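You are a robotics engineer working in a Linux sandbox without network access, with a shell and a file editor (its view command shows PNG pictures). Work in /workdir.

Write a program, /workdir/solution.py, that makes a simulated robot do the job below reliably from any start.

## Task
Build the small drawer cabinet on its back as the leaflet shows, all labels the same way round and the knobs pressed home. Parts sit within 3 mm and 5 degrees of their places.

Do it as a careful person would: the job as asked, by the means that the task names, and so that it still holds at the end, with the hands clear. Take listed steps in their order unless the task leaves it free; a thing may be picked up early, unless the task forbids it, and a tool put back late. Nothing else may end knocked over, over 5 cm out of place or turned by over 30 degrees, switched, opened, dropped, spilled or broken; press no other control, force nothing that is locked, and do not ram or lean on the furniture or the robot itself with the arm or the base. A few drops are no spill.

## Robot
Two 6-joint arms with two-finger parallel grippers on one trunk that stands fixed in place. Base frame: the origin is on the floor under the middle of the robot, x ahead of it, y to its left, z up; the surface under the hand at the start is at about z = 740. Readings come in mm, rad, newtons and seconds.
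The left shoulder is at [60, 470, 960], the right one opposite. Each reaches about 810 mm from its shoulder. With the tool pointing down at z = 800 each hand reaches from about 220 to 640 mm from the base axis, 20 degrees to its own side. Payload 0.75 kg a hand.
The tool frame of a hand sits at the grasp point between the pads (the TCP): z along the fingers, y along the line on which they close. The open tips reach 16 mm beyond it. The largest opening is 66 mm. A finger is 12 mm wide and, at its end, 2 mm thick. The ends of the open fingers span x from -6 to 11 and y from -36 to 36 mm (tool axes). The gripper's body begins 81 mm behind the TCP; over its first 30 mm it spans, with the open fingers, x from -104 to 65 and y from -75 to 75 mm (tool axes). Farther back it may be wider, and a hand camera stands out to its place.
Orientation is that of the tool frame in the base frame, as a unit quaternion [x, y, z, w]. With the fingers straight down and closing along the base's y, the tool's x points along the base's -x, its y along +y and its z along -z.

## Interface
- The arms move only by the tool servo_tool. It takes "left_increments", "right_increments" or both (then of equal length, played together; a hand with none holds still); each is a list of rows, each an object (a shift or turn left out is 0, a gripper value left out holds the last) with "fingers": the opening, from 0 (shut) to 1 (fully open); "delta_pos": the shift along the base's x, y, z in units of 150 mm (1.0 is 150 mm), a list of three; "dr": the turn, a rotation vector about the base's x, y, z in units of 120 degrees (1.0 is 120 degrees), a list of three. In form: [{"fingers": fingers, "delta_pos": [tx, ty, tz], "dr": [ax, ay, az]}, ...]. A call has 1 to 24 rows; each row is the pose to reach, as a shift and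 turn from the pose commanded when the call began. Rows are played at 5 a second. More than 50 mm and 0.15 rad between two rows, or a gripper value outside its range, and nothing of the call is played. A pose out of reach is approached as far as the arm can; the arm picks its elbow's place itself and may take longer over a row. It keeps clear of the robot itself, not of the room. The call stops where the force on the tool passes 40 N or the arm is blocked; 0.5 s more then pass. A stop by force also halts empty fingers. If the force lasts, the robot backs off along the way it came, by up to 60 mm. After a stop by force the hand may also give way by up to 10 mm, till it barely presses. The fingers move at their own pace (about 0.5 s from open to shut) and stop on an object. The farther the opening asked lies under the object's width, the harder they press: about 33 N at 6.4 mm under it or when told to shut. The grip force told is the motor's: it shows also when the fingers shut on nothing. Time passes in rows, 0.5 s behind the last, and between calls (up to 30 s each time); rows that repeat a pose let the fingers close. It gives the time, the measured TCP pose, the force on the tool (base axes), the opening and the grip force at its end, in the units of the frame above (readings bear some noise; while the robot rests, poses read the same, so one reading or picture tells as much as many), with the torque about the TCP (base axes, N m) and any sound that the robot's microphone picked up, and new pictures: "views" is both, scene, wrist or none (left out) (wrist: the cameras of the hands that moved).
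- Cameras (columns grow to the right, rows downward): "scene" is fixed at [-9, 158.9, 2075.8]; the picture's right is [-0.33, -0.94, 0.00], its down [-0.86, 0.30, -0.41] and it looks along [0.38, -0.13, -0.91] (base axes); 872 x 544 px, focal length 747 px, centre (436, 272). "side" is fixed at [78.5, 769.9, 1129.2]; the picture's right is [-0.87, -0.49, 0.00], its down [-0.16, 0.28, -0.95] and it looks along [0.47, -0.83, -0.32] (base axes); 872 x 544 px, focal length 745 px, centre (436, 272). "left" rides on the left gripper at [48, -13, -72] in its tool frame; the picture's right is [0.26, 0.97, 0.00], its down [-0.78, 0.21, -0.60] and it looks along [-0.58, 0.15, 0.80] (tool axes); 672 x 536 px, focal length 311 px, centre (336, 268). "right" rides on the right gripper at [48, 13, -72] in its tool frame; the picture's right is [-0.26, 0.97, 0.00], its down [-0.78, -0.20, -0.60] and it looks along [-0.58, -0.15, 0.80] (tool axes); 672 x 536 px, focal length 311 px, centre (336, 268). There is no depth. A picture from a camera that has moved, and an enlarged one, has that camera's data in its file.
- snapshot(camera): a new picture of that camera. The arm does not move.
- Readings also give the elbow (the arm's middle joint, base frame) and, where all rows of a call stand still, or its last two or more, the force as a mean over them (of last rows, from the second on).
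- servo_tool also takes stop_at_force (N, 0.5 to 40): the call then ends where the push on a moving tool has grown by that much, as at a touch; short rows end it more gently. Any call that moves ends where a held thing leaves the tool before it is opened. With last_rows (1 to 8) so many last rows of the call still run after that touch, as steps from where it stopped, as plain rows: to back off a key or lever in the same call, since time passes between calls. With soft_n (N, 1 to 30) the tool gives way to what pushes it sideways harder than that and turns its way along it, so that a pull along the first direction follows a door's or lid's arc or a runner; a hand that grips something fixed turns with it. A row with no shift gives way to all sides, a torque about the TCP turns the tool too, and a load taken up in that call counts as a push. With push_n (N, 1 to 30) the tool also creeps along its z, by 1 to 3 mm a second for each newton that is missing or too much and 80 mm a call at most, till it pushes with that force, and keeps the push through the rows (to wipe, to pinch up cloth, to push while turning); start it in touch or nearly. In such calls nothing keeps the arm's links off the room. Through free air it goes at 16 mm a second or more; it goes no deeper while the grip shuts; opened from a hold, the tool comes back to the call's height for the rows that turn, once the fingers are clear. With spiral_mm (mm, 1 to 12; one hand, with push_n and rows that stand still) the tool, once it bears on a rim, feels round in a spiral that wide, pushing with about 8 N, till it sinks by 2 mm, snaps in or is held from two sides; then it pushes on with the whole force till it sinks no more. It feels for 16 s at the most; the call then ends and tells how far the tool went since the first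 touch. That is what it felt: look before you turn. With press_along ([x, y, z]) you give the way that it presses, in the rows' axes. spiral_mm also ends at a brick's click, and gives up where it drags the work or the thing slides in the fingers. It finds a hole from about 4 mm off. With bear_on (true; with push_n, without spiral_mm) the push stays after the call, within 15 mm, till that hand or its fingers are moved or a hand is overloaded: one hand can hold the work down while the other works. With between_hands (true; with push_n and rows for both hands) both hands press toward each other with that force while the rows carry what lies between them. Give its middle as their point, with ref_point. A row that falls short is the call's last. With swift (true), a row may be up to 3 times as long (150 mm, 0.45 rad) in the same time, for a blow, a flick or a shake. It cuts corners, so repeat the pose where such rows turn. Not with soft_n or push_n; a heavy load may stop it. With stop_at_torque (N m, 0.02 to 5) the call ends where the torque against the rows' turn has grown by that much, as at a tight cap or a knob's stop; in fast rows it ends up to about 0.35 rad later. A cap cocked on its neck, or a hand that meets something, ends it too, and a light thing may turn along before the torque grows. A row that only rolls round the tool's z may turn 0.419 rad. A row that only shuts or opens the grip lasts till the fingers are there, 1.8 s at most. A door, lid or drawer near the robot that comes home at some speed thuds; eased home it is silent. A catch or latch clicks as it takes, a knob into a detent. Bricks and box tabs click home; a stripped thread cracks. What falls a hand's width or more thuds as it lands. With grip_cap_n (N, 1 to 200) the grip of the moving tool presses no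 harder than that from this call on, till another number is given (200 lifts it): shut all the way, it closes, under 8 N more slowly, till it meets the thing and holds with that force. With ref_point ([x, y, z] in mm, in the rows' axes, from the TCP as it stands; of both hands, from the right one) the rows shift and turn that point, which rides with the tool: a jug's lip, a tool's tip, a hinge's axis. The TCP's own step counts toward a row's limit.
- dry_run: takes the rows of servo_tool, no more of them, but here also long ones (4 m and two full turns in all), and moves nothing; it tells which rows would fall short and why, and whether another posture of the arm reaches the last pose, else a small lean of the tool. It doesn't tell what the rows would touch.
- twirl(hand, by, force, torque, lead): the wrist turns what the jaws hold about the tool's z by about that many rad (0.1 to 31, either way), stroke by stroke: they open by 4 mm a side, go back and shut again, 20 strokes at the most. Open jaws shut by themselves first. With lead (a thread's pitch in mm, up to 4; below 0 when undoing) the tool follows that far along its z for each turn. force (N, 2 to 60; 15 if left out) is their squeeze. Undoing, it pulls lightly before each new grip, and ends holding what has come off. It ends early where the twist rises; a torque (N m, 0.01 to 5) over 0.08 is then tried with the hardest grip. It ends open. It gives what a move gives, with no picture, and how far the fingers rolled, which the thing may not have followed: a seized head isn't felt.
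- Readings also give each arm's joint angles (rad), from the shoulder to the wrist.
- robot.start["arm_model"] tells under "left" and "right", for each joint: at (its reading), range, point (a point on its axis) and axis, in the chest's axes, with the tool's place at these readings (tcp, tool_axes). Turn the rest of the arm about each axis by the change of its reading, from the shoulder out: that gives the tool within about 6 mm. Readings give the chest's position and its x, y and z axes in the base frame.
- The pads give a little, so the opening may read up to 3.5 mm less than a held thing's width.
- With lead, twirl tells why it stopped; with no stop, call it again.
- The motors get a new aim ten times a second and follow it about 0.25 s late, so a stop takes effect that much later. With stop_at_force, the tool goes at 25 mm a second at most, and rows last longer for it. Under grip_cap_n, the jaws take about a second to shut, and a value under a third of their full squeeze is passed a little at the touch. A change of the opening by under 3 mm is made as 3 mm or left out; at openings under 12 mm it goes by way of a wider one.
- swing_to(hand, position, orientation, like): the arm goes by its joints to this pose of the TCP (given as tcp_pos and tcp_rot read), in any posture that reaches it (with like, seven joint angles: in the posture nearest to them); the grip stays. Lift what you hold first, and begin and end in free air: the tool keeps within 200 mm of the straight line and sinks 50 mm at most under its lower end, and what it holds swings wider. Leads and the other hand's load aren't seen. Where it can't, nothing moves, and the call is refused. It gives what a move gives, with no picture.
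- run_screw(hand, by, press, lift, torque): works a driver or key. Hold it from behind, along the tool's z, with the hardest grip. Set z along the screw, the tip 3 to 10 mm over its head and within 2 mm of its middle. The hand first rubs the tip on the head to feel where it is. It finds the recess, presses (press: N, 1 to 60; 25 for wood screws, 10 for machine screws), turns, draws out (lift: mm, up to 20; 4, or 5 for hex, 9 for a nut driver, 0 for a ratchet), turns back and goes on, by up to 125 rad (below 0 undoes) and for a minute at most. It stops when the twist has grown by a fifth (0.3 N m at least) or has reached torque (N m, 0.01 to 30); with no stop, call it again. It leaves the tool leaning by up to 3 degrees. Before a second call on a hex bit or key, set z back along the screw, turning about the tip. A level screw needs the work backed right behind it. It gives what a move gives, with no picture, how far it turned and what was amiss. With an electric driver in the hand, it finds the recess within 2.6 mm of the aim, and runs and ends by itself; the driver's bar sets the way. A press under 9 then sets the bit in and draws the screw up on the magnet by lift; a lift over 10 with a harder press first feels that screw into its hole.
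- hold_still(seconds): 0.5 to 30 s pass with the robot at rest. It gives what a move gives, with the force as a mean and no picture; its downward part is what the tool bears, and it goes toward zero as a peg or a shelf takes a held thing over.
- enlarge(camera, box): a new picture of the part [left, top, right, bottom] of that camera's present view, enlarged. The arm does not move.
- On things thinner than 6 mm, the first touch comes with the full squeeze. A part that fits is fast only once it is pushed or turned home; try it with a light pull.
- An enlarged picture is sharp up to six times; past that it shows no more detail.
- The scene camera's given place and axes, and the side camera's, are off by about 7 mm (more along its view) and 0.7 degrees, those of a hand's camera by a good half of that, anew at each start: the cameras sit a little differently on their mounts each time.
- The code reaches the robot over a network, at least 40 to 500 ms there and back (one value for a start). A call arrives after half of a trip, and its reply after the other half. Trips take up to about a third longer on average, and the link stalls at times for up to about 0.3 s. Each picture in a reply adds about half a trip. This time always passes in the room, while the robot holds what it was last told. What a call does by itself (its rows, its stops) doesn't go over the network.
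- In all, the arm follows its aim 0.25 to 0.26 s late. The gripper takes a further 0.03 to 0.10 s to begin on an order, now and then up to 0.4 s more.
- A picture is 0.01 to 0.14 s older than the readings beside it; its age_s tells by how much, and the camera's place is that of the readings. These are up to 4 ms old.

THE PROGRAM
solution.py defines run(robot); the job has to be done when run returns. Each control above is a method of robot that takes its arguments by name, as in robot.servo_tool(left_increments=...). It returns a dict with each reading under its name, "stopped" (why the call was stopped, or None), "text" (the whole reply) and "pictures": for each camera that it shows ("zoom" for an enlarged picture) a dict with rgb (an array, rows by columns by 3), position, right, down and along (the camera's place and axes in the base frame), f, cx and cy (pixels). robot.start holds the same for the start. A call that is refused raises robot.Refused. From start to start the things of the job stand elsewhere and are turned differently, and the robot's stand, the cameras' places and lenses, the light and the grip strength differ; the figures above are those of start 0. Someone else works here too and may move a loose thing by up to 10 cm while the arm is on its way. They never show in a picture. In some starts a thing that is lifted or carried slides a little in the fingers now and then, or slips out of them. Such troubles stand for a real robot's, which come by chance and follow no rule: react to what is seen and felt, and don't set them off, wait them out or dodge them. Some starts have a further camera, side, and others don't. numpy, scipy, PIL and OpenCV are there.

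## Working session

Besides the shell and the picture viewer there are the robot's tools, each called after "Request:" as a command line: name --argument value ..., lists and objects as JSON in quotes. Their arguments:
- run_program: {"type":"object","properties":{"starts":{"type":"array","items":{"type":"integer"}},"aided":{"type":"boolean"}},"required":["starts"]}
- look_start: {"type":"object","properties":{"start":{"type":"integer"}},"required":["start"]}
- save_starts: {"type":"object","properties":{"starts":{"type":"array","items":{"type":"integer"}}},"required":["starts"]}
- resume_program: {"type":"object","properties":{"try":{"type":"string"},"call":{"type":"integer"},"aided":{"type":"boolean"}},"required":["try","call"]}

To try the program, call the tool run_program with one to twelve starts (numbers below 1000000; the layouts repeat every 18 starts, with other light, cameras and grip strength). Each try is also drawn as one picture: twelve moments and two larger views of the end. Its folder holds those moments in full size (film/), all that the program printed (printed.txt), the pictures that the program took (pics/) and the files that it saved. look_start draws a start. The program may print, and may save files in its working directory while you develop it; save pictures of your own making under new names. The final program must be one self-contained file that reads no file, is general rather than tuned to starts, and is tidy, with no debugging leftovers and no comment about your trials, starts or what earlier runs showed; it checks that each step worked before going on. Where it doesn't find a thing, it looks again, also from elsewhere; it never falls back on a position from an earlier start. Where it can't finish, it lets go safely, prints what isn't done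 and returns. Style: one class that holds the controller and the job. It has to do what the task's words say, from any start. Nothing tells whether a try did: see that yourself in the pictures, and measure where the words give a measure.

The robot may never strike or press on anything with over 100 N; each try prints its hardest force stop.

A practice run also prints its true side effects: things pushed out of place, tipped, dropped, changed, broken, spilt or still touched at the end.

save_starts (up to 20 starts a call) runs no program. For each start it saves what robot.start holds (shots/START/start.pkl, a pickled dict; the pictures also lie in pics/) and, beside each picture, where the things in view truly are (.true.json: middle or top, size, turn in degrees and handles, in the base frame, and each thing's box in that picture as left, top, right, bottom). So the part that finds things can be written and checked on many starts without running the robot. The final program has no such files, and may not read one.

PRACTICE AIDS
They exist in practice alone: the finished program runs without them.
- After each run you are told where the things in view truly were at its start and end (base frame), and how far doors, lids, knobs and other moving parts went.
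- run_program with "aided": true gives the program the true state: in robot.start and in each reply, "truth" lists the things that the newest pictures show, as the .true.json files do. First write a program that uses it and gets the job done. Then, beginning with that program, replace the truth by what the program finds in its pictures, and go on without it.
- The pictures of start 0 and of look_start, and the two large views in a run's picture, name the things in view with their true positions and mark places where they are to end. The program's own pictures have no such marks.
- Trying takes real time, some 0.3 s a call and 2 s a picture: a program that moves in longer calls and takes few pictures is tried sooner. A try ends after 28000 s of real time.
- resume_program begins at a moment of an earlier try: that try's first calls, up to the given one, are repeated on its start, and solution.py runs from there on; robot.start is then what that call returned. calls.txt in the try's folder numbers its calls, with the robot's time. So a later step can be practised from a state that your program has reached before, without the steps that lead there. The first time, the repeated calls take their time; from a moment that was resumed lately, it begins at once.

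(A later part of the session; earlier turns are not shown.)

View /workdir/v/a.png

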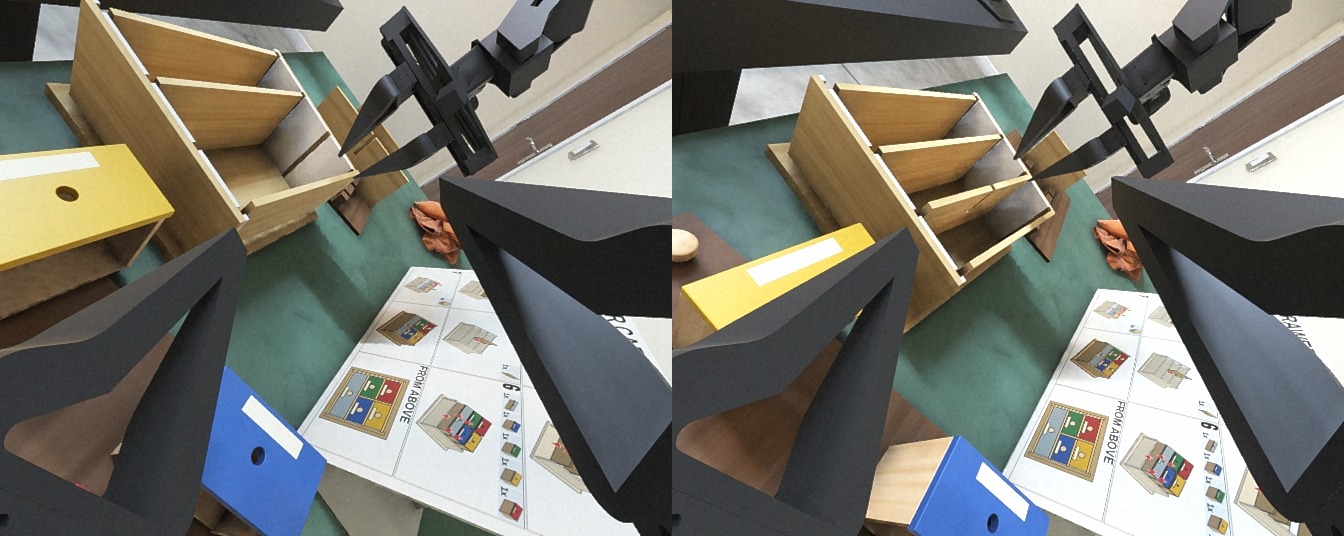

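```bash
cd /workdir && ls -la . p x t && cat mk.sh && wc -l p/*.py devkit.py
```

```text
.:
total 364
drwxr-xr-x 11 agent agent  4096 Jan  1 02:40 .
drwxr-xr-x 22 root  root   4096 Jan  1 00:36 ..
drwxr-xr-x  2 agent agent  4096 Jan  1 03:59 __pycache__
-rw-r--r--  1 agent agent   929 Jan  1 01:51 an1.py
-rw-r--r--  1 agent agent  1133 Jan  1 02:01 an10.py
-rw-r--r--  1 agent agent  1692 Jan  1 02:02 an11.py
-rw-r--r--  1 agent agent   666 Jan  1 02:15 an12.py
-rw-r--r--  1 agent agent  3657 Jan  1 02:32 an13.py
-rw-r--r--  1 agent agent  1296 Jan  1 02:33 an14.py
-rw-r--r--  1 agent agent  1477 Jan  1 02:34 an15.py
-rw-r--r--  1 agent agent   586 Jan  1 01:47 an1b.py
-rw-r--r--  1 agent agent  1151 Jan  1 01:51 an2.py
-rw-r--r--  1 agent agent   783 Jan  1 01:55 an3.py
-rw-r--r--  1 agent agent   806 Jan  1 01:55 an4.py
-rw-r--r--  1 agent agent  1749 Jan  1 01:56 an5.py
-rw-r--r--  1 agent agent  1497 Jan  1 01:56 an6.py
-rw-r--r--  1 agent agent  2231 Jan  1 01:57 an7.py
-rw-r--r--  1 agent agent   356 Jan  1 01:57 an8.py
-rw-r--r--  1 agent agent  1169 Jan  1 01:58 an9.py
-rw-r--r--  1 agent agent  2224 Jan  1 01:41 dev0.py
-rw-r--r--  1 agent agent  4415 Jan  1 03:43 devkit.py
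-rw-r--r--  1 agent agent  1166 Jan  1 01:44 kin0.py
-rw-r--r--  1 agent agent 55545 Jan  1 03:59 lib.py
-rw-r--r--  1 agent agent  3390 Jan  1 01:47 lib0.py
-rwxr-xr-x  1 agent agent   420 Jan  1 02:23 mk.sh
-rw-r--r--  1 agent agent   419 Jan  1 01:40 mont.py
drwxr-xr-x  2 agent agent  4096 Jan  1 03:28 p
drwxr-xr-x  2 agent agent  4096 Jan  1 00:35 pics
-rw-r--r--  1 agent agent 86529 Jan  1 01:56 rows.pkl
drwxr-xr-x 35 agent agent  4096 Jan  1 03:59 runs
drwxr-xr-x 27 agent agent  4096 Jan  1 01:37 shots
-rw-r--r--  1 agent agent 57653 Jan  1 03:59 solution.py
drwxr-xr-x  3 agent agent  4096 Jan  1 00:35 start0
drwxr-xr-x  2 agent agent  4096 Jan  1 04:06 t
-rw-r--r--  1 agent agent   545 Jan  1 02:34 tr.py
drwxr-xr-x  2 agent agent  4096 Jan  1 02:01 v
-rw-r--r--  1 agent agent  6384 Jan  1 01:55 vis0.py
-rw-r--r--  1 agent agent  3884 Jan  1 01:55 vis1.py
drwxr-xr-x  2 agent agent  4096 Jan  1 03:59 x

p:
total 76
drwxr-xr-x  2 agent agent  4096 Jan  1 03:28 .
drwxr-xr-x 11 agent agent  4096 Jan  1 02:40 ..
-rw-r--r--  1 agent agent  4368 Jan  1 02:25 a_geom.py
-rw-r--r--  1 agent agent  6764 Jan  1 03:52 b_kit.py
-rw-r--r--  1 agent agent 14286 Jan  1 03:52 c_arm.py
-rw-r--r--  1 agent agent 11934 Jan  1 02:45 d_see.py
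-rw-r--r--  1 agent agent  9231 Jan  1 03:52 e_find.py
-rw-r--r--  1 agent agent  4547 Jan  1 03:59 f_hand.py
-rw-r--r--  1 agent agent    51 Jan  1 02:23 z_run.py

t:
total 25480
drwxr-xr-x  2 agent agent     4096 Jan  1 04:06 .
drwxr-xr-x 11 agent agent     4096 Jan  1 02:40 ..
-rw-r--r--  1 agent agent      860 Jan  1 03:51 fr.py
-rw-r--r--  1 agent agent     1098 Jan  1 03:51 fr2.py
-rw-r--r--  1 agent agent      530 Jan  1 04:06 lag.py
-rw-r--r--  1 agent agent      532 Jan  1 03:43 log.py
-rw-r--r--  1 agent agent     2051 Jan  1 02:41 rack.py
-rw-r--r--  1 agent agent     1378 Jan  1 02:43 reach.py
-rw-r--r--  1 agent agent    98095 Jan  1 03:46 tips.pkl
-rw-r--r--  1 agent agent      977 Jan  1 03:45 tips.py
-rw-r--r--  1 agent agent     2220 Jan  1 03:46 tips2.py
-rw-r--r--  1 agent agent     1757 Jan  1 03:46 tips3.py
-rw-r--r--  1 agent agent     2550 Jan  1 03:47 tips4.py
-rw-r--r--  1 agent agent 25942198 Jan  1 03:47 tipsv.pkl

x:
total 40
drwxr-xr-x  2 agent agent 4096 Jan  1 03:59 .
drwxr-xr-x 11 agent agent 4096 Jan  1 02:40 ..
-rw-r--r--  1 agent agent  560 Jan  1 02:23 cal.py
-rw-r--r--  1 agent agent  670 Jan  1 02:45 e1.py
-rw-r--r--  1 agent agent 1607 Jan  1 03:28 e2.py
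-rw-r--r--  1 agent agent 1799 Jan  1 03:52 e3.py
-rw-r--r--  1 agent agent 1748 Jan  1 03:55 e4.py
-rw-r--r--  1 agent agent 2059 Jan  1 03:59 e5.py
-rw-r--r--  1 agent agent 1123 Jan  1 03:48 fr.py
-rw-r--r--  1 agent agent  702 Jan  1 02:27 survey.py
#!/bin/bash
# mk.sh [experiment file] [resume checkpoint]: builds lib.py (offline) and solution.py
cd /workdir
cat p/[a-y]_*.py devkit.py > lib.py
if [ -z "$1" ]; then cat p/[a-z]_*.py > solution.py; else cat lib.py "$1" > solution.py; fi
if [ -n "$2" ]; then echo "RESUME = '/workdir/$2'" >> solution.py; python -c "
from lib import *
print('resume at call', Dev.restore('$2')._n)"; fi
python -m py_compile solution.py
  129 p/a_geom.py
  135 p/b_kit.py
  284 p/c_arm.py
  201 p/d_see.py
  161 p/e_find.py
   77 p/f_hand.py
    3 p/z_run.py
   76 devkit.py
 1066 total
```

```bash
cd /workdir && cat p/a_geom.py p/b_kit.py
```

```text
"""Builds the small drawer cabinet on its back with two arms and their hand cameras.

Lengths are in mm. A pose is a 4 x 4 matrix, and a box is the matrix that maps the cube
[-1, 1]^3 onto it. Most helpers take whole stacks of them.
"""
from types import SimpleNamespace as Record

import cv2
import numpy as np
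from scipy.optimize import least_squares, linear_sum_assignment
from scipy.spatial.transform import Rotation

X, Y, Z = np.eye(3)
CUBE = np.array([(x, y, z) for x in (-1, 1) for y in (-1, 1) for z in (-1, 1)], float)


# ---------------------------------------------------------------------------- geometry

def pose(axes=np.eye(3), place=np.zeros(3)):
    T = np.zeros(np.broadcast_shapes(np.shape(axes)[:-2], np.shape(place)[:-1]) + (4, 4))
    T[..., :3, :3], T[..., :3, 3], T[..., 3, 3] = axes, place, 1
    return T


def spin(vector):
    vector = np.asarray(vector, float)
    return Rotation.from_rotvec(vector.reshape(-1, 3)).as_matrix().reshape(vector.shape + (3,))


def unspin(axes):
    return Rotation.from_matrix(axes.reshape(-1, 3, 3)).as_rotvec().reshape(axes.shape[:-1])


def shift(x=0, y=0, z=0):
    return pose(place=np.stack(np.broadcast_arrays(x, y, z), -1))


def turn(axis, degrees):
    return pose(spin(np.radians(degrees)[..., None] * axis))


def flat(x, y, z, degrees):
    return shift(x, y, z) @ turn(Z, degrees)


def twist(six):
    return pose(spin(six[..., 3:]), six[..., :3])


def untwist(T):
    return np.concatenate([T[..., :3, 3], unspin(T[..., :3, :3])], -1)


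def inv(T):
    back = np.swapaxes(T[..., :3, :3], -1, -2)
    return pose(back, -(back @ T[..., :3, 3:])[..., 0])


def apply(T, points):
    return np.atleast_2d(points) @ np.swapaxes(T[..., :3, :3], -1, -2) + T[..., None, :3, 3]


def at(T):
    return T[..., :3, 3]


def heading(vector):
    return np.degrees(np.arctan2(vector[..., 1], vector[..., 0]))


def wrap(degrees, period=360):
    return (degrees + period / 2) % period - period / 2


def norm(vector):
    return np.linalg.norm(vector, axis=-1)


def grid(*ranges):
    return [a.ravel() for a in np.meshgrid(*ranges, indexing="ij")]


def between(A, B, share):
    """The poses at these shares of the straight way from A to B."""
    share = np.asarray(share, float)[..., None]
    return pose(A[:3, :3] @ spin(share * unspin(A[:3, :3].T @ B[:3, :3])), at(A) + share * (at(B) - at(A)))


def boxes(*spans):
    """Boxes from rows of x0, x1, y0, y1, z0, z1."""
    spans = np.reshape(spans, (-1, 3, 2)).astype(float)
    return pose(np.eye(3) * np.ptp(spans, axis=2)[:, None] / 2, spans.mean(2))


def grown(some, margin):
    some = some.copy()
    some[..., :3, :3] *= 1 + margin / np.linalg.norm(some[..., :3, :3], axis=-2, keepdims=True)
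    return some


def gap(movers, others, far=40.0):
    """For each stack of boxes in movers, its least distance from the others (separating axes)."""
    out = np.full(len(movers), far)
    a, b = np.linalg.norm(movers[..., :3, :3], axis=-2), np.linalg.norm(others[:, :3, :3], axis=-2)
    axes = others[:, :3, :3] / b[:, None]
    offsets = np.einsum("pnmi,mij->pnmj", at(movers)[:, :, None] - at(others), axes, optimize=True)
    p, n, m = np.nonzero(norm(np.maximum(abs(offsets) - b, 0)) - norm(a)[..., None] < far)
    a, b, t = a[p, n], b[m], offsets[p, n, m]
    R = np.swapaxes(axes[m], 1, 2) @ (movers[p, n, :3, :3] / a[:, None])
    S, i, j = abs(R), [1, 2, 0], [2, 0, 1]
    faces = abs(t) - b - (S * a[:, None]).sum(2)
    own_faces = abs((R * t[..., None]).sum(1)) - a - (S * b[..., None]).sum(1)
    crossed = (abs(t[:, j, None] * R[:, i] - t[:, i, None] * R[:, j]) - 0.05
               - b[:, i, None] * S[:, j] - b[:, j, None] * S[:, i]
               - a[:, None, i] * S[..., j] - a[:, None, j] * S[..., i]) / np.sqrt(np.maximum(1 - R * R, 1e-6))
    np.minimum.at(out, p, np.hstack([faces, own_faces, crossed.reshape(-1, 9)]).max(1))
    return out


def hidden(eye, points, screens):
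    """Which points lie in or behind any of the boxes, seen from the eye."""
    back = np.linalg.inv(screens)
    origin = apply(back, eye[None]).astype(np.float32)
    rays = ((points - eye) @ np.swapaxes(back[:, :3, :3], 1, 2) + 1e-9).astype(np.float32)
    middle, half = -origin / rays, 1 / abs(rays)
    enter, leave = (middle - half).max(2), (middle + half).min(2)
    return ((enter < leave) & (enter > 0) & (enter < 1)).any(0)


# ---------------------------------------------------------------------------- the kit
# A part's frame has its origin in the middle of its underside and x along its length.

TABLE = 740.0
BOARD_TOP, GROOVE_FLOOR, CARCASS_TOP = 12.0, 4.0, 100.0
GROOVE_X, HOUSINGS = 95.5, (-81.0, -27.0, 27.0, 81.0)
RACK_FLOOR, RACK_SLOTS = 8.0, 36.0 * np.arange(-3, 4)
TRAY_TOP = 12.0
NO_SIDE = np.zeros(3)


def outline(x0, x1, y0, y1, z, bright=1):
    """The edges of a level rectangle, each with the side on which the picture is brighter."""
    return [((x0, y0, z), (x1, y0, z), bright * Y), ((x0, y1, z), (x1, y1, z), -bright * Y),
            ((x0, y0, z), (x0, y1, z), bright * X), ((x1, y0, z), (x1, y1, z), -bright * X)]


def posts(xs, ys, z0, z1):
    return [((x, y, z0), (x, y, z1), NO_SIDE) for x in xs for y in ys]


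def make_shape(kind, size, edges, solid=None, marks=(), step=3.0):
    """A part's hull, the boxes that hide things, points along its edges, and telling bright-dark pairs."""
    hull = boxes((-size[0] / 2, size[0] / 2, -size[1] / 2, size[1] / 2, 0, size[2]))
    rows = []
    for a, b, bright in edges:
        a, b = np.array(a, float), np.array(b, float)
        count = max(1, int(norm(b - a) / step))
        rows += [(a + (b - a) * (k + 0.5) / count, (b - a) / norm(b - a), bright) for k in range(count)]
    points, along, bright = np.swapaxes(rows, 0, 1)
    return Record(kind=kind, size=np.array(size, float), hull=hull, points=points, along=along, bright=bright,
                  solid=grown(hull if solid is None else boxes(*solid), -0.12),
                  marks=np.array(marks or [(NO_SIDE, NO_SIDE)], float))


def board_shape():
    edges = outline(-111, 111, -99, 99, BOARD_TOP)
    for x in (-GROOVE_X, GROOVE_X):
        edges += outline(x - 4.8, x + 4.8, -89.3, 89.3, BOARD_TOP, -1)
    return make_shape("board", (222, 198, BOARD_TOP), edges, step=4.0)


def side_shape():
    """The housings face +y."""
    ends = [-89] + [x + d for x in HOUSINGS for d in (-3.3, 3.3)] + [89]
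    front, _, *short = outline(-89, 89, -4.5, 4.5, 96)
    edges = [front] + short + posts((-89, 89), (-4.5, 4.5), 0, 96) + outline(-89, 89, -4.5, 4.5, 0, 0)[:2]
    solid = [(-89, 89, -4.5, 1.5, 0, 96)]
    for x0, x1 in zip(ends[::2], ends[1::2]):
        solid.append((x0, x1, -4.5, 4.5, 0, 96))
        edges.append(((x0, 4.5, 96), (x1, 4.5, 96), -Y))
    for x in HOUSINGS:
        back, _, *cheeks = outline(x - 3.3, x + 3.3, 1.5, 4.5, 96, -1)
        edges += [back] + cheeks + posts((x - 3.3, x + 3.3), (4.5,), 0, 96)
    marks = [((x + s * 5.6, 3, 96), (x + s, 3, 96)) for x in HOUSINGS for s in (-1, 1)]
    return make_shape("side", (178, 9, 96), edges, solid, marks)


def panel_shape(kind, length, slot=None, marks=()):
    a = length / 2
    edges = posts((-a, a), (-3, 3), 0, 88) + outline(-a, a, -3, 3, 0, 0)[:2]
    if slot is None:
        return make_shape(kind, (length, 6, 88), edges + outline(-a, a, -3, 3, 88))
    edges += posts((-3.3, 3.3), (-3, 3), *slot) + outline(-3.3, 3.3, -3, 3, 44, 0)[:2]
    for x0, x1 in [(-a, -3.3), (3.3, a)] if slot[1] == 88 else [(-a, a)]:
        edges += outline(x0, x1, -3, 3, 88)
    solid = [(-a, -3.3, -3, 3, 0, 88), (3.3, a, -3, 3, 0, 88), (-a, a, -3, 3, 44 - slot[0], 88 - slot[0])]
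    return make_shape(kind, (length, 6, 88), edges, solid, marks)


BOARD, SIDE = board_shape(), side_shape()
PLAIN = panel_shape("plain panel", 187)
SLOTTED = panel_shape("slotted panel", 187, (44, 88),
                      [((s * 7, y, 88), (s * 1.5, y, 88)) for s in (-1, 1) for y in (-1, 1)])
UPRIGHT = panel_shape("upright", 101, (0, 44),
                      [((s * 45, 0, 88), (s * x, 0, 88)) for s in (-1, 1) for x in (56, 65, 75, 85)])
RACK = make_shape("rack", (200, 250, 30), outline(-100, 100, -125, 125, RACK_FLOOR, 0),
                  [(-100, 100, -125, 125, 0, RACK_FLOOR), (-45, 45, -125, 125, 0, 30)])


# ---------------------------------------------------------------------------- the robot

JOINTS = [0, 1, 3, 4, 5, 6]
# What each joint lags by (rad): a fixed part, and a part for each mm that the wrist is held out.
SAG = np.array([(0, 3.1, -8, 0, -1, 0), (0, -0.0475, 0, 0, 0, 0)]) * 1e-3
FRICTION = np.array([(2.2, 0, 5.8, 2, 2.4, 2), (0, 0.029, 0, 0, 0, 0)]) * 1e-3
OFFSET_SPREAD = (0.015, 0.012, 0.012, 0.04, 0.025, 0.045)  # how far the joints may be off their readings, rad
TIP, FULL_OPENING = 16.0, 66.0
PALM = boxes((-19, 21, -76, 76, -96, -70), (-36, 34, -76, 76, -99, -93), (-39, 26, -23, 23, -132, -86),
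             (-114, -39, -23, 23, -139, -92), (20, 68, -28, 28, -95, -68), (-36, 36, -36, 36, -215, -130))
# A finger in slices: x0, x1, how far its inner and outer faces stand from the opening, z0, z1.
FINGER = np.array([(-5, 10, 0, 4.5, 10, 16), (-7, 12, 0.5, 7.5, 4, 10), (-10, 14, 1, 11, -4, 4),
                   (-13, 18, 2, 16, -14, -4), (-19, 23, 3, 21, -28, -14), (-26, 31, 4, 27, -70, -28)])
ROBOT_BODY = boxes((-200, 180, -640, 640, 700, 835), (-60, 150, 380, 560, 835, 910),
                   (-60, 150, -560, -380, 835, 910), (-200, 60, -120, 120, 835, 1700))


def fingertip_shape():
    """The outline of the fully open fingertips, as a hand's camera sees it."""
    edges = []
    for mirror in (1, 1, 1), (1, -1, 1):
        a, b, c, d, e = np.array([(11.5, 42.85, 0), (8.26, 36, 16.1), (8.26, 32.8, 16.1), (-1.2, 32.8, 16.1),
                                  (-7.16, 34.45, 0)]) * mirror
        edges += [(a, b, X), (c, d, -Y * mirror), (d, e, -Y * mirror)]
    return make_shape("fingertips", (1, 1, 1), edges, step=1.0)


FINGERTIPS = fingertip_shape()
PINCH, APPROACH = 12.0, 55.0  # how far beyond the TCP the fingers pinch; how far back a grip begins


def pinches(xs, leans, height, width, opening, near=30, tolerance=1.5):
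    """Tool poses that close across a part's y from above and lean along its length."""
    x, lean, half_turn = grid(xs, leans, (0, 180))
    poses = shift(x, 0, height) @ turn(Y, lean) @ turn(Z, half_turn) @ turn(X, 180) @ shift(-3.5, 0, -PINCH)
    return Record(poses=poses, width=width, opening=opening, near=near, tolerance=tolerance,
                  cost=(x / 70) ** 2 + (lean / 55) ** 2)


# Rounds of an edge fit: search width (px), number of guesses, their spread, shrinking tolerances (px).
FINE = [(4, 1, 0.0, (2, 1.5, 1.5)), (4, 1, 0.0, (1.5, 1.5))]
NEAR = [(12, 40, 0.7, (5, 4, 3, 2, 2))] + FINE
WIDE = [(40, 150, 1.0, (12, 8, 6, 4, 3, 3)), (10, 30, 0.2, (4, 3, 2, 2))] + FINE


def freedom(mm, rad, up=None, tilt=None):
    """How far a pose may be off: three shifts and three turns in its own axes."""
    tilt = rad if tilt is None else tilt
    return np.array([mm, mm, mm if up is None else up, tilt, tilt, rad], float)


class Setback(Exception):
    """A step did not work out."""
```

```bash
cd /workdir && cat p/c_arm.py
```

```text
class CabinetBuilder:
    """The controller of both arms, and the job."""

    def __init__(self, robot):
        self.robot = robot
        self.random = np.random.default_rng(0)
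        self.left, self.right = self.arms = [self.make_arm(name) for name in ("left", "right")]
        self.things = []
        self.room = np.concatenate([ROBOT_BODY, boxes((180, 1000, -900, 900, 700, TABLE))])
        self.unexplored = boxes((180, 1000, -900, 900, TABLE, TABLE + 125), (580, 1000, -900, 900, TABLE, 1100))
        self.board = None
        self.sightings, self.album = [], []
        self.read(robot.start)
        for arm in self.arms:
            picture = robot.start["pictures"][arm.name]
            arm.aim, arm.sent = arm.q, self.order(arm, arm.q)
            arm.mount = arm.told_mount = inv(arm.tool.local) @ self.camera_pose(picture)
            arm.lens, arm.frame = self.lens(picture), np.array(picture["rgb"].shape[1::-1])

    # ------------------------------------------------------------------------ frames

    @staticmethod
    def node(local, parent=None, **more):
        return Record(local=local, parent=parent, **more)

    def world(self, node):
        return node.local if node.parent is None else self.world(node.parent) @ node.local

    def attach(self, node, parent):
        T = self.world(node)
        node.local, node.parent = T if parent is None else inv(self.world(parent)) @ T, parent

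    def rides_on(self, node, carrier):
        return node is not None and (node is carrier or self.rides_on(node.parent, carrier))

    def add_thing(self, name, shape, T):
        self.things.append(self.node(T, name=name, shape=shape, placed=False))
        return self.things[-1]

    # ------------------------------------------------------------------------ kinematics
    # Joint angles q are the true ones: the motors' readings plus the calibrated offsets.

    def make_arm(self, name):
        model, chest = self.robot.start["arm_model"][name], np.array(self.robot.start["chest position"])
        angles, axes, points, limits = (np.array(model[k], float)[JOINTS] for k in ("at", "axis", "point", "range"))
        arm = Record(name=name, axes=axes / norm(axes)[:, None], points=points + chest, limits=limits,
                     offsets=np.zeros(6), base=np.eye(4), tool=self.node(np.eye(4)), held=None,
                     sag=np.zeros(6), slack=np.zeros(6), in_step=False, fingers=FULL_OPENING, tips_sighting=None)
        links = self.links(arm, -angles)
        # With all angles at zero the arm stands straight up, every axis along one of the base's.
        arm.zero = links[5] @ pose(np.transpose(model["tool_axes"]), model["tcp"] + chest)
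        arm.axes = np.round([L[:3, :3] @ a for L, a in zip(links, arm.axes)])
        arm.points = np.array([apply(L, p)[0] for L, p in zip(links, arm.points)])
        arm.points[:, 1], arm.points[3:, 0] = arm.points[0, 1], arm.points[2, 0]
        arm.zero = pose(np.round(arm.zero[:3, :3]), (*arm.points[5, :2], arm.zero[2, 3]))
        arm.shoulder = arm.points[1]
        arm.limbs = pose(place=arm.shoulder) @ boxes((-35, 45, -45, 45, 80, 320), (25, 95, -40, 40, 270, 610))
        return arm

    @staticmethod
    def links(arm, q):
        T, links = np.eye(4), []
        for k in range(6):
            axes = spin(q[..., k, None] * arm.axes[k])
            T = T @ pose(axes, arm.points[k] - axes @ arm.points[k])
            links.append(T)
        return links

    def forward(self, arm, q):
        return self.links(arm, q)[5] @ arm.zero

    def inverse(self, arm, T):
        """The angles for a pose, elbow up and wrist bent down."""
        motion = T @ inv(arm.zero)
        upper, fore = arm.points[2] - arm.shoulder, arm.points[4] - arm.points[2]
        wrist = apply(motion, arm.points[4])[..., 0, :] - arm.shoulder
        a, b, lean = norm(upper), norm(fore), np.arctan2(upper[0], upper[2])
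        bend = np.arccos(np.clip((norm(wrist) ** 2 - a * a - b * b) / (2 * a * b), -1, 1))
        q = np.zeros(T.shape[:-2] + (6,))
        q[..., 0] = arm.axes[0, 2] * np.arctan2(wrist[..., 1], wrist[..., 0])
        q[..., 1] = (np.arctan2(norm(wrist[..., :2]), wrist[..., 2]) - lean
                     - np.arctan2(b * np.sin(bend), a + b * np.cos(bend)))
        q[..., 2] = bend + lean - np.arctan2(fore[0], fore[2])
        basis = np.column_stack([arm.axes[3], arm.axes[4], np.cross(arm.axes[3], arm.axes[4])])
        M = basis.T @ (inv(self.links(arm, q)[2]) @ motion)[..., :3, :3] @ basis
        q[..., 3] = np.arctan2(M[..., 1, 0], -M[..., 2, 0])
        q[..., 4] = np.arctan2(np.hypot(M[..., 1, 0], M[..., 2, 0]), M[..., 0, 0])
        q[..., 5] = np.arctan2(M[..., 0, 1], M[..., 0, 2]) * np.sign(arm.axes[3] @ arm.axes[5])
        return q

    def angles(self, arm, T):
        return self.inverse(arm, inv(arm.base) @ T)

    def tool_at(self, arm, q):
        return arm.base @ self.forward(arm, q)

    @staticmethod
    def ease(arm, q):
        """Above 0 where the arm can take up these angles; 1 where it has plenty of room."""
        q = q - arm.offsets
        low, high = arm.limits[:, 0] + 0.07, arm.limits[:, 1] - 0.07
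        low[[0, 2, 3, 4]], high[[0, 2, 3]] = (-1.0, 0.52, -2.0, 0.2), (1.9, 2.6, 2.0)
        return np.minimum((np.minimum(q - low, high - q) / (0.3, 0.3, 0.5, 0.3, 0.3, 0.3)).min(-1), 1)

    def other(self, arm):
        return self.left if arm is self.right else self.right

    # ------------------------------------------------------------------------ keeping clear

    @staticmethod
    def hand_boxes(opening):
        finger = FINGER + np.array([0, 0, 1, 1, 0, 0]) * opening / 2
        return np.concatenate([boxes(*finger, *finger * (1, 1, -1, -1, 1, 1)), PALM])

    def arm_boxes(self, arm, q, opening=None, load=None):
        links = self.links(arm, q)
        hand = self.hand_boxes(arm.opening if opening is None else opening)
        hand = hand if load is None else np.concatenate([hand, load])
        limbs = np.stack([links[1] @ arm.limbs[0], links[3] @ arm.limbs[1]], -3)
        return arm.base @ np.concatenate([(links[5] @ arm.zero)[..., None, :, :] @ hand, limbs], -3)

    def obstacles(self, arm=None, skip=()):
        some = [self.room, self.unexplored]
        some += [self.world(t) @ t.shape.hull for t in self.things
                 if not any(t is s for s in skip) and not (arm and t is arm.held)]
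        if arm:
            some.append(self.arm_boxes(self.other(arm), self.other(arm).q))
        return np.concatenate(some)

    def clearance(self, arm, qs):
        load = arm.held.local @ arm.held.shape.hull if arm.held else None
        return gap(self.arm_boxes(arm, qs, load=load), self.obstacles(arm))

    # ------------------------------------------------------------------------ moving

    def read(self, reply):
        for arm in self.arms:
            told = pose(Rotation.from_quat(reply[arm.name + "_tcp_rot"]).as_matrix(), reply[arm.name + "_tcp_pos"])
            arm.q = self.inverse(arm, told) + arm.offsets
            arm.tool.local = self.tool_at(arm, arm.q)
            arm.opening = reply[arm.name + "_opening"]
        return reply

    def order(self, arm, q):
        """What to tell the motors so that they come to these angles, against sag and friction."""
        wrist = apply(self.links(arm, q)[2], arm.points[4])[0] - arm.shoulder
        load = np.array([1, norm(wrist[:2])])
        return q - arm.offsets + arm.sag + load @ SAG + load @ FRICTION * arm.slack

    def resync(self, arm):
        """Rows count from the commanded pose, which a stop changes; a swing sets it anew."""
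        sent = self.order(arm, arm.q)
        T = self.forward(arm, sent)
        try:
            self.read(self.robot.swing_to(hand=arm.name, position=at(T).tolist(),
                                          orientation=Rotation.from_matrix(T[:3, :3]).as_quat().tolist(),
                                          like=np.insert(sent, 2, 0).tolist()))
        except self.robot.Refused:
            return
        arm.sent, arm.aim, arm.in_step = sent, arm.q, True

    def play(self, arm, path, fingers=None, **options):
        """Runs through these joint angles, a row each, leading each joint by its sag and friction."""
        rows = []
        before = self.forward(arm, arm.sent)
        for q in path:
            arm.slack = np.clip(arm.slack + (q - arm.aim) / 0.001, -1, 1)
            arm.aim = q
            sent = self.order(arm, q)
            step = untwist(inv(before) @ self.forward(arm, sent))
            if norm(step[:3]) > 47 or norm(step[3:]) > 0.14:
                rows.append(((rows[-1] if rows else arm.sent) + sent) / 2)
            rows.append(sent)
            before = self.forward(arm, sent)
        if fingers is not None:
            arm.fingers = float(np.clip(fingers, 0, FULL_OPENING))
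        for chunk in np.array_split(np.array(rows), -(-len(rows) // 24)):
            origin, poses = self.forward(arm, arm.sent), self.forward(arm, chunk)
            shifts, turns = (at(poses) - at(origin)) / 150, unspin(poses[:, :3, :3] @ origin[:3, :3].T) / np.radians(120)
            increments = [dict(delta_pos=s.tolist(), dr=t.tolist(), fingers=arm.fingers / FULL_OPENING)
                          for s, t in zip(shifts, turns)]
            reply = self.read(self.robot.servo_tool(**{arm.name + "_increments": increments}, **options))
            arm.sent = chunk[-1]
            if reply["stopped"]:
                arm.sent, arm.aim, arm.slack, arm.in_step = arm.q - arm.offsets, arm.q, np.zeros(6), False
                raise Setback(f"the {arm.name} arm was stopped: {reply['stopped']}")
        return reply

    def learn_sag(self, arm):
        """In free air, what the joints lag by beyond the model is further sag."""
        arm.sag = np.clip(arm.sag + 0.6 * (arm.sent - self.order(arm, arm.q)), -0.02, 0.02)
        arm.aim = arm.q

    def joint_steps(self, arm, corners, stride=32.0):
        path = []
        for a, b in zip(corners, corners[1:]):
            poses = self.forward(arm, np.linspace(a, b, 13))
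            steps = untwist(inv(poses[:-1]) @ poses[1:])
            count = int(12 * max(norm(steps[:, :3]).max() / stride, norm(steps[:, 3:]).max() * 280 / stride)) + 1
            path += list(np.linspace(a, b, count + 1)[1:])

    def raised(self, arm, q, height):
        T = self.tool_at(arm, q)
        inward = (arm.shoulder - at(T)) * (1, 1, 0)
        options = self.angles(arm, pose(place=height * (Z + np.outer((0.2, 0.6, 1.2), inward / norm(inward)))) @ T)
        return next((o for o in options if self.ease(arm, o) > 0), q)

    def route(self, arm, goal):
        """A clear way through joint space, or None."""
        ends = self.clearance(arm, np.array([arm.q, goal]))
        for attempt in range(40):
            height = (0, 25, 60, 110, 170)[attempt % 5]
            corners = [arm.q, self.raised(arm, arm.q, height), self.raised(arm, goal, height), goal]
            if attempt >= 5:
                via = (corners[1] + corners[2]) / 2 + self.random.normal(size=6) * (0.3, 0.25, 0.3, 0.2, 0.2, 0.5)
                if self.ease(arm, via) <= 0:
                    continue
                corners.insert(2, via)
            corners = corners if height else corners[:1] + corners[2:-2] + corners[-1:]
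            dense = self.joint_steps(arm, corners, 12.0)
            rows = np.arange(len(dense))
            need = np.minimum(np.minimum(ends[0] - 1 + rows, ends[1] - 1 + rows[::-1]), 18)
            if (self.clearance(arm, dense) >= need).all():
                return self.joint_steps(arm, corners)
        return None

    def travel(self, arm, goal):
        """Goes to these joint angles through free air."""
        if not arm.in_step:
            self.resync(arm)
        path = self.route(arm, goal)
        if path is None and not self.other(arm).held and self.park(self.other(arm)):
            path = self.route(arm, goal)
        if path is None:
            raise Setback(f"no clear way for the {arm.name} arm")
        path = list(path)
        if arm.held and len(path) > 2:
            path = [(2 * arm.q + path[0]) / 3] + path[:-1] + [(path[-2] + 2 * goal) / 3, goal]
        self.play(arm, path + [goal] * 2)
        self.learn_sag(arm)

    def rest_angles(self, arm):
        return self.angles(arm, flat(300, arm.shoulder[1] * 0.85, 1010, 0) @ turn(Y, 180))

    def park(self, arm):
        """Takes the arm to its own side, high above the table. Tells whether it had to move."""
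        if not arm.in_step:
            self.resync(arm)
        goal = self.rest_angles(arm)
        path = self.route(arm, goal) if abs(goal - arm.q).max() > 0.1 else None
        if path is not None:
            self.play(arm, path)
        return path is not None

    def glide(self, arm, *corners, stride=8.0, free=True, **options):
        """Moves the tool along straight lines through these poses. In touch with something, give free=False."""
        poses = [self.tool_at(arm, arm.aim)]
        for T in corners:
            step = untwist(inv(poses[-1]) @ T)
            count = int(max(norm(step[:3]), 120 * norm(step[3:])) / stride) + 1
            poses += list(between(poses[-1], T, np.arange(1, count + 1) / count))
        path = self.angles(arm, np.array(poses[1:] + poses[-1:]))
        if self.ease(arm, path).min() < -0.15:
            raise Setback(f"out of the {arm.name} arm's reach")
        reply = self.play(arm, path, **options)
        if free:
            self.learn_sag(arm)
        return reply

    def settle(self, arm, T, points=np.zeros((1, 3)), tolerance=0.8, height=1.5):
        """In free air, corrects the tool's pose until these points of its frame are where T puts them."""
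        for k in range(6):
            error = apply(arm.tool.local, points) - apply(T, points)
            if norm(error[:, :2]).max() < tolerance + 0.1 * k and abs(error[:, 2]).max() < height:
                return
            if k > 1 and norm(error).max() > 4:
                arm.sag = np.zeros(6)
                raise Setback(f"something is in the {arm.name} hand's way")
            self.glide(arm, T)

    def set_fingers(self, arm, opening, **options):
        return self.play(arm, [arm.aim] * 3, fingers=opening, **options)
```

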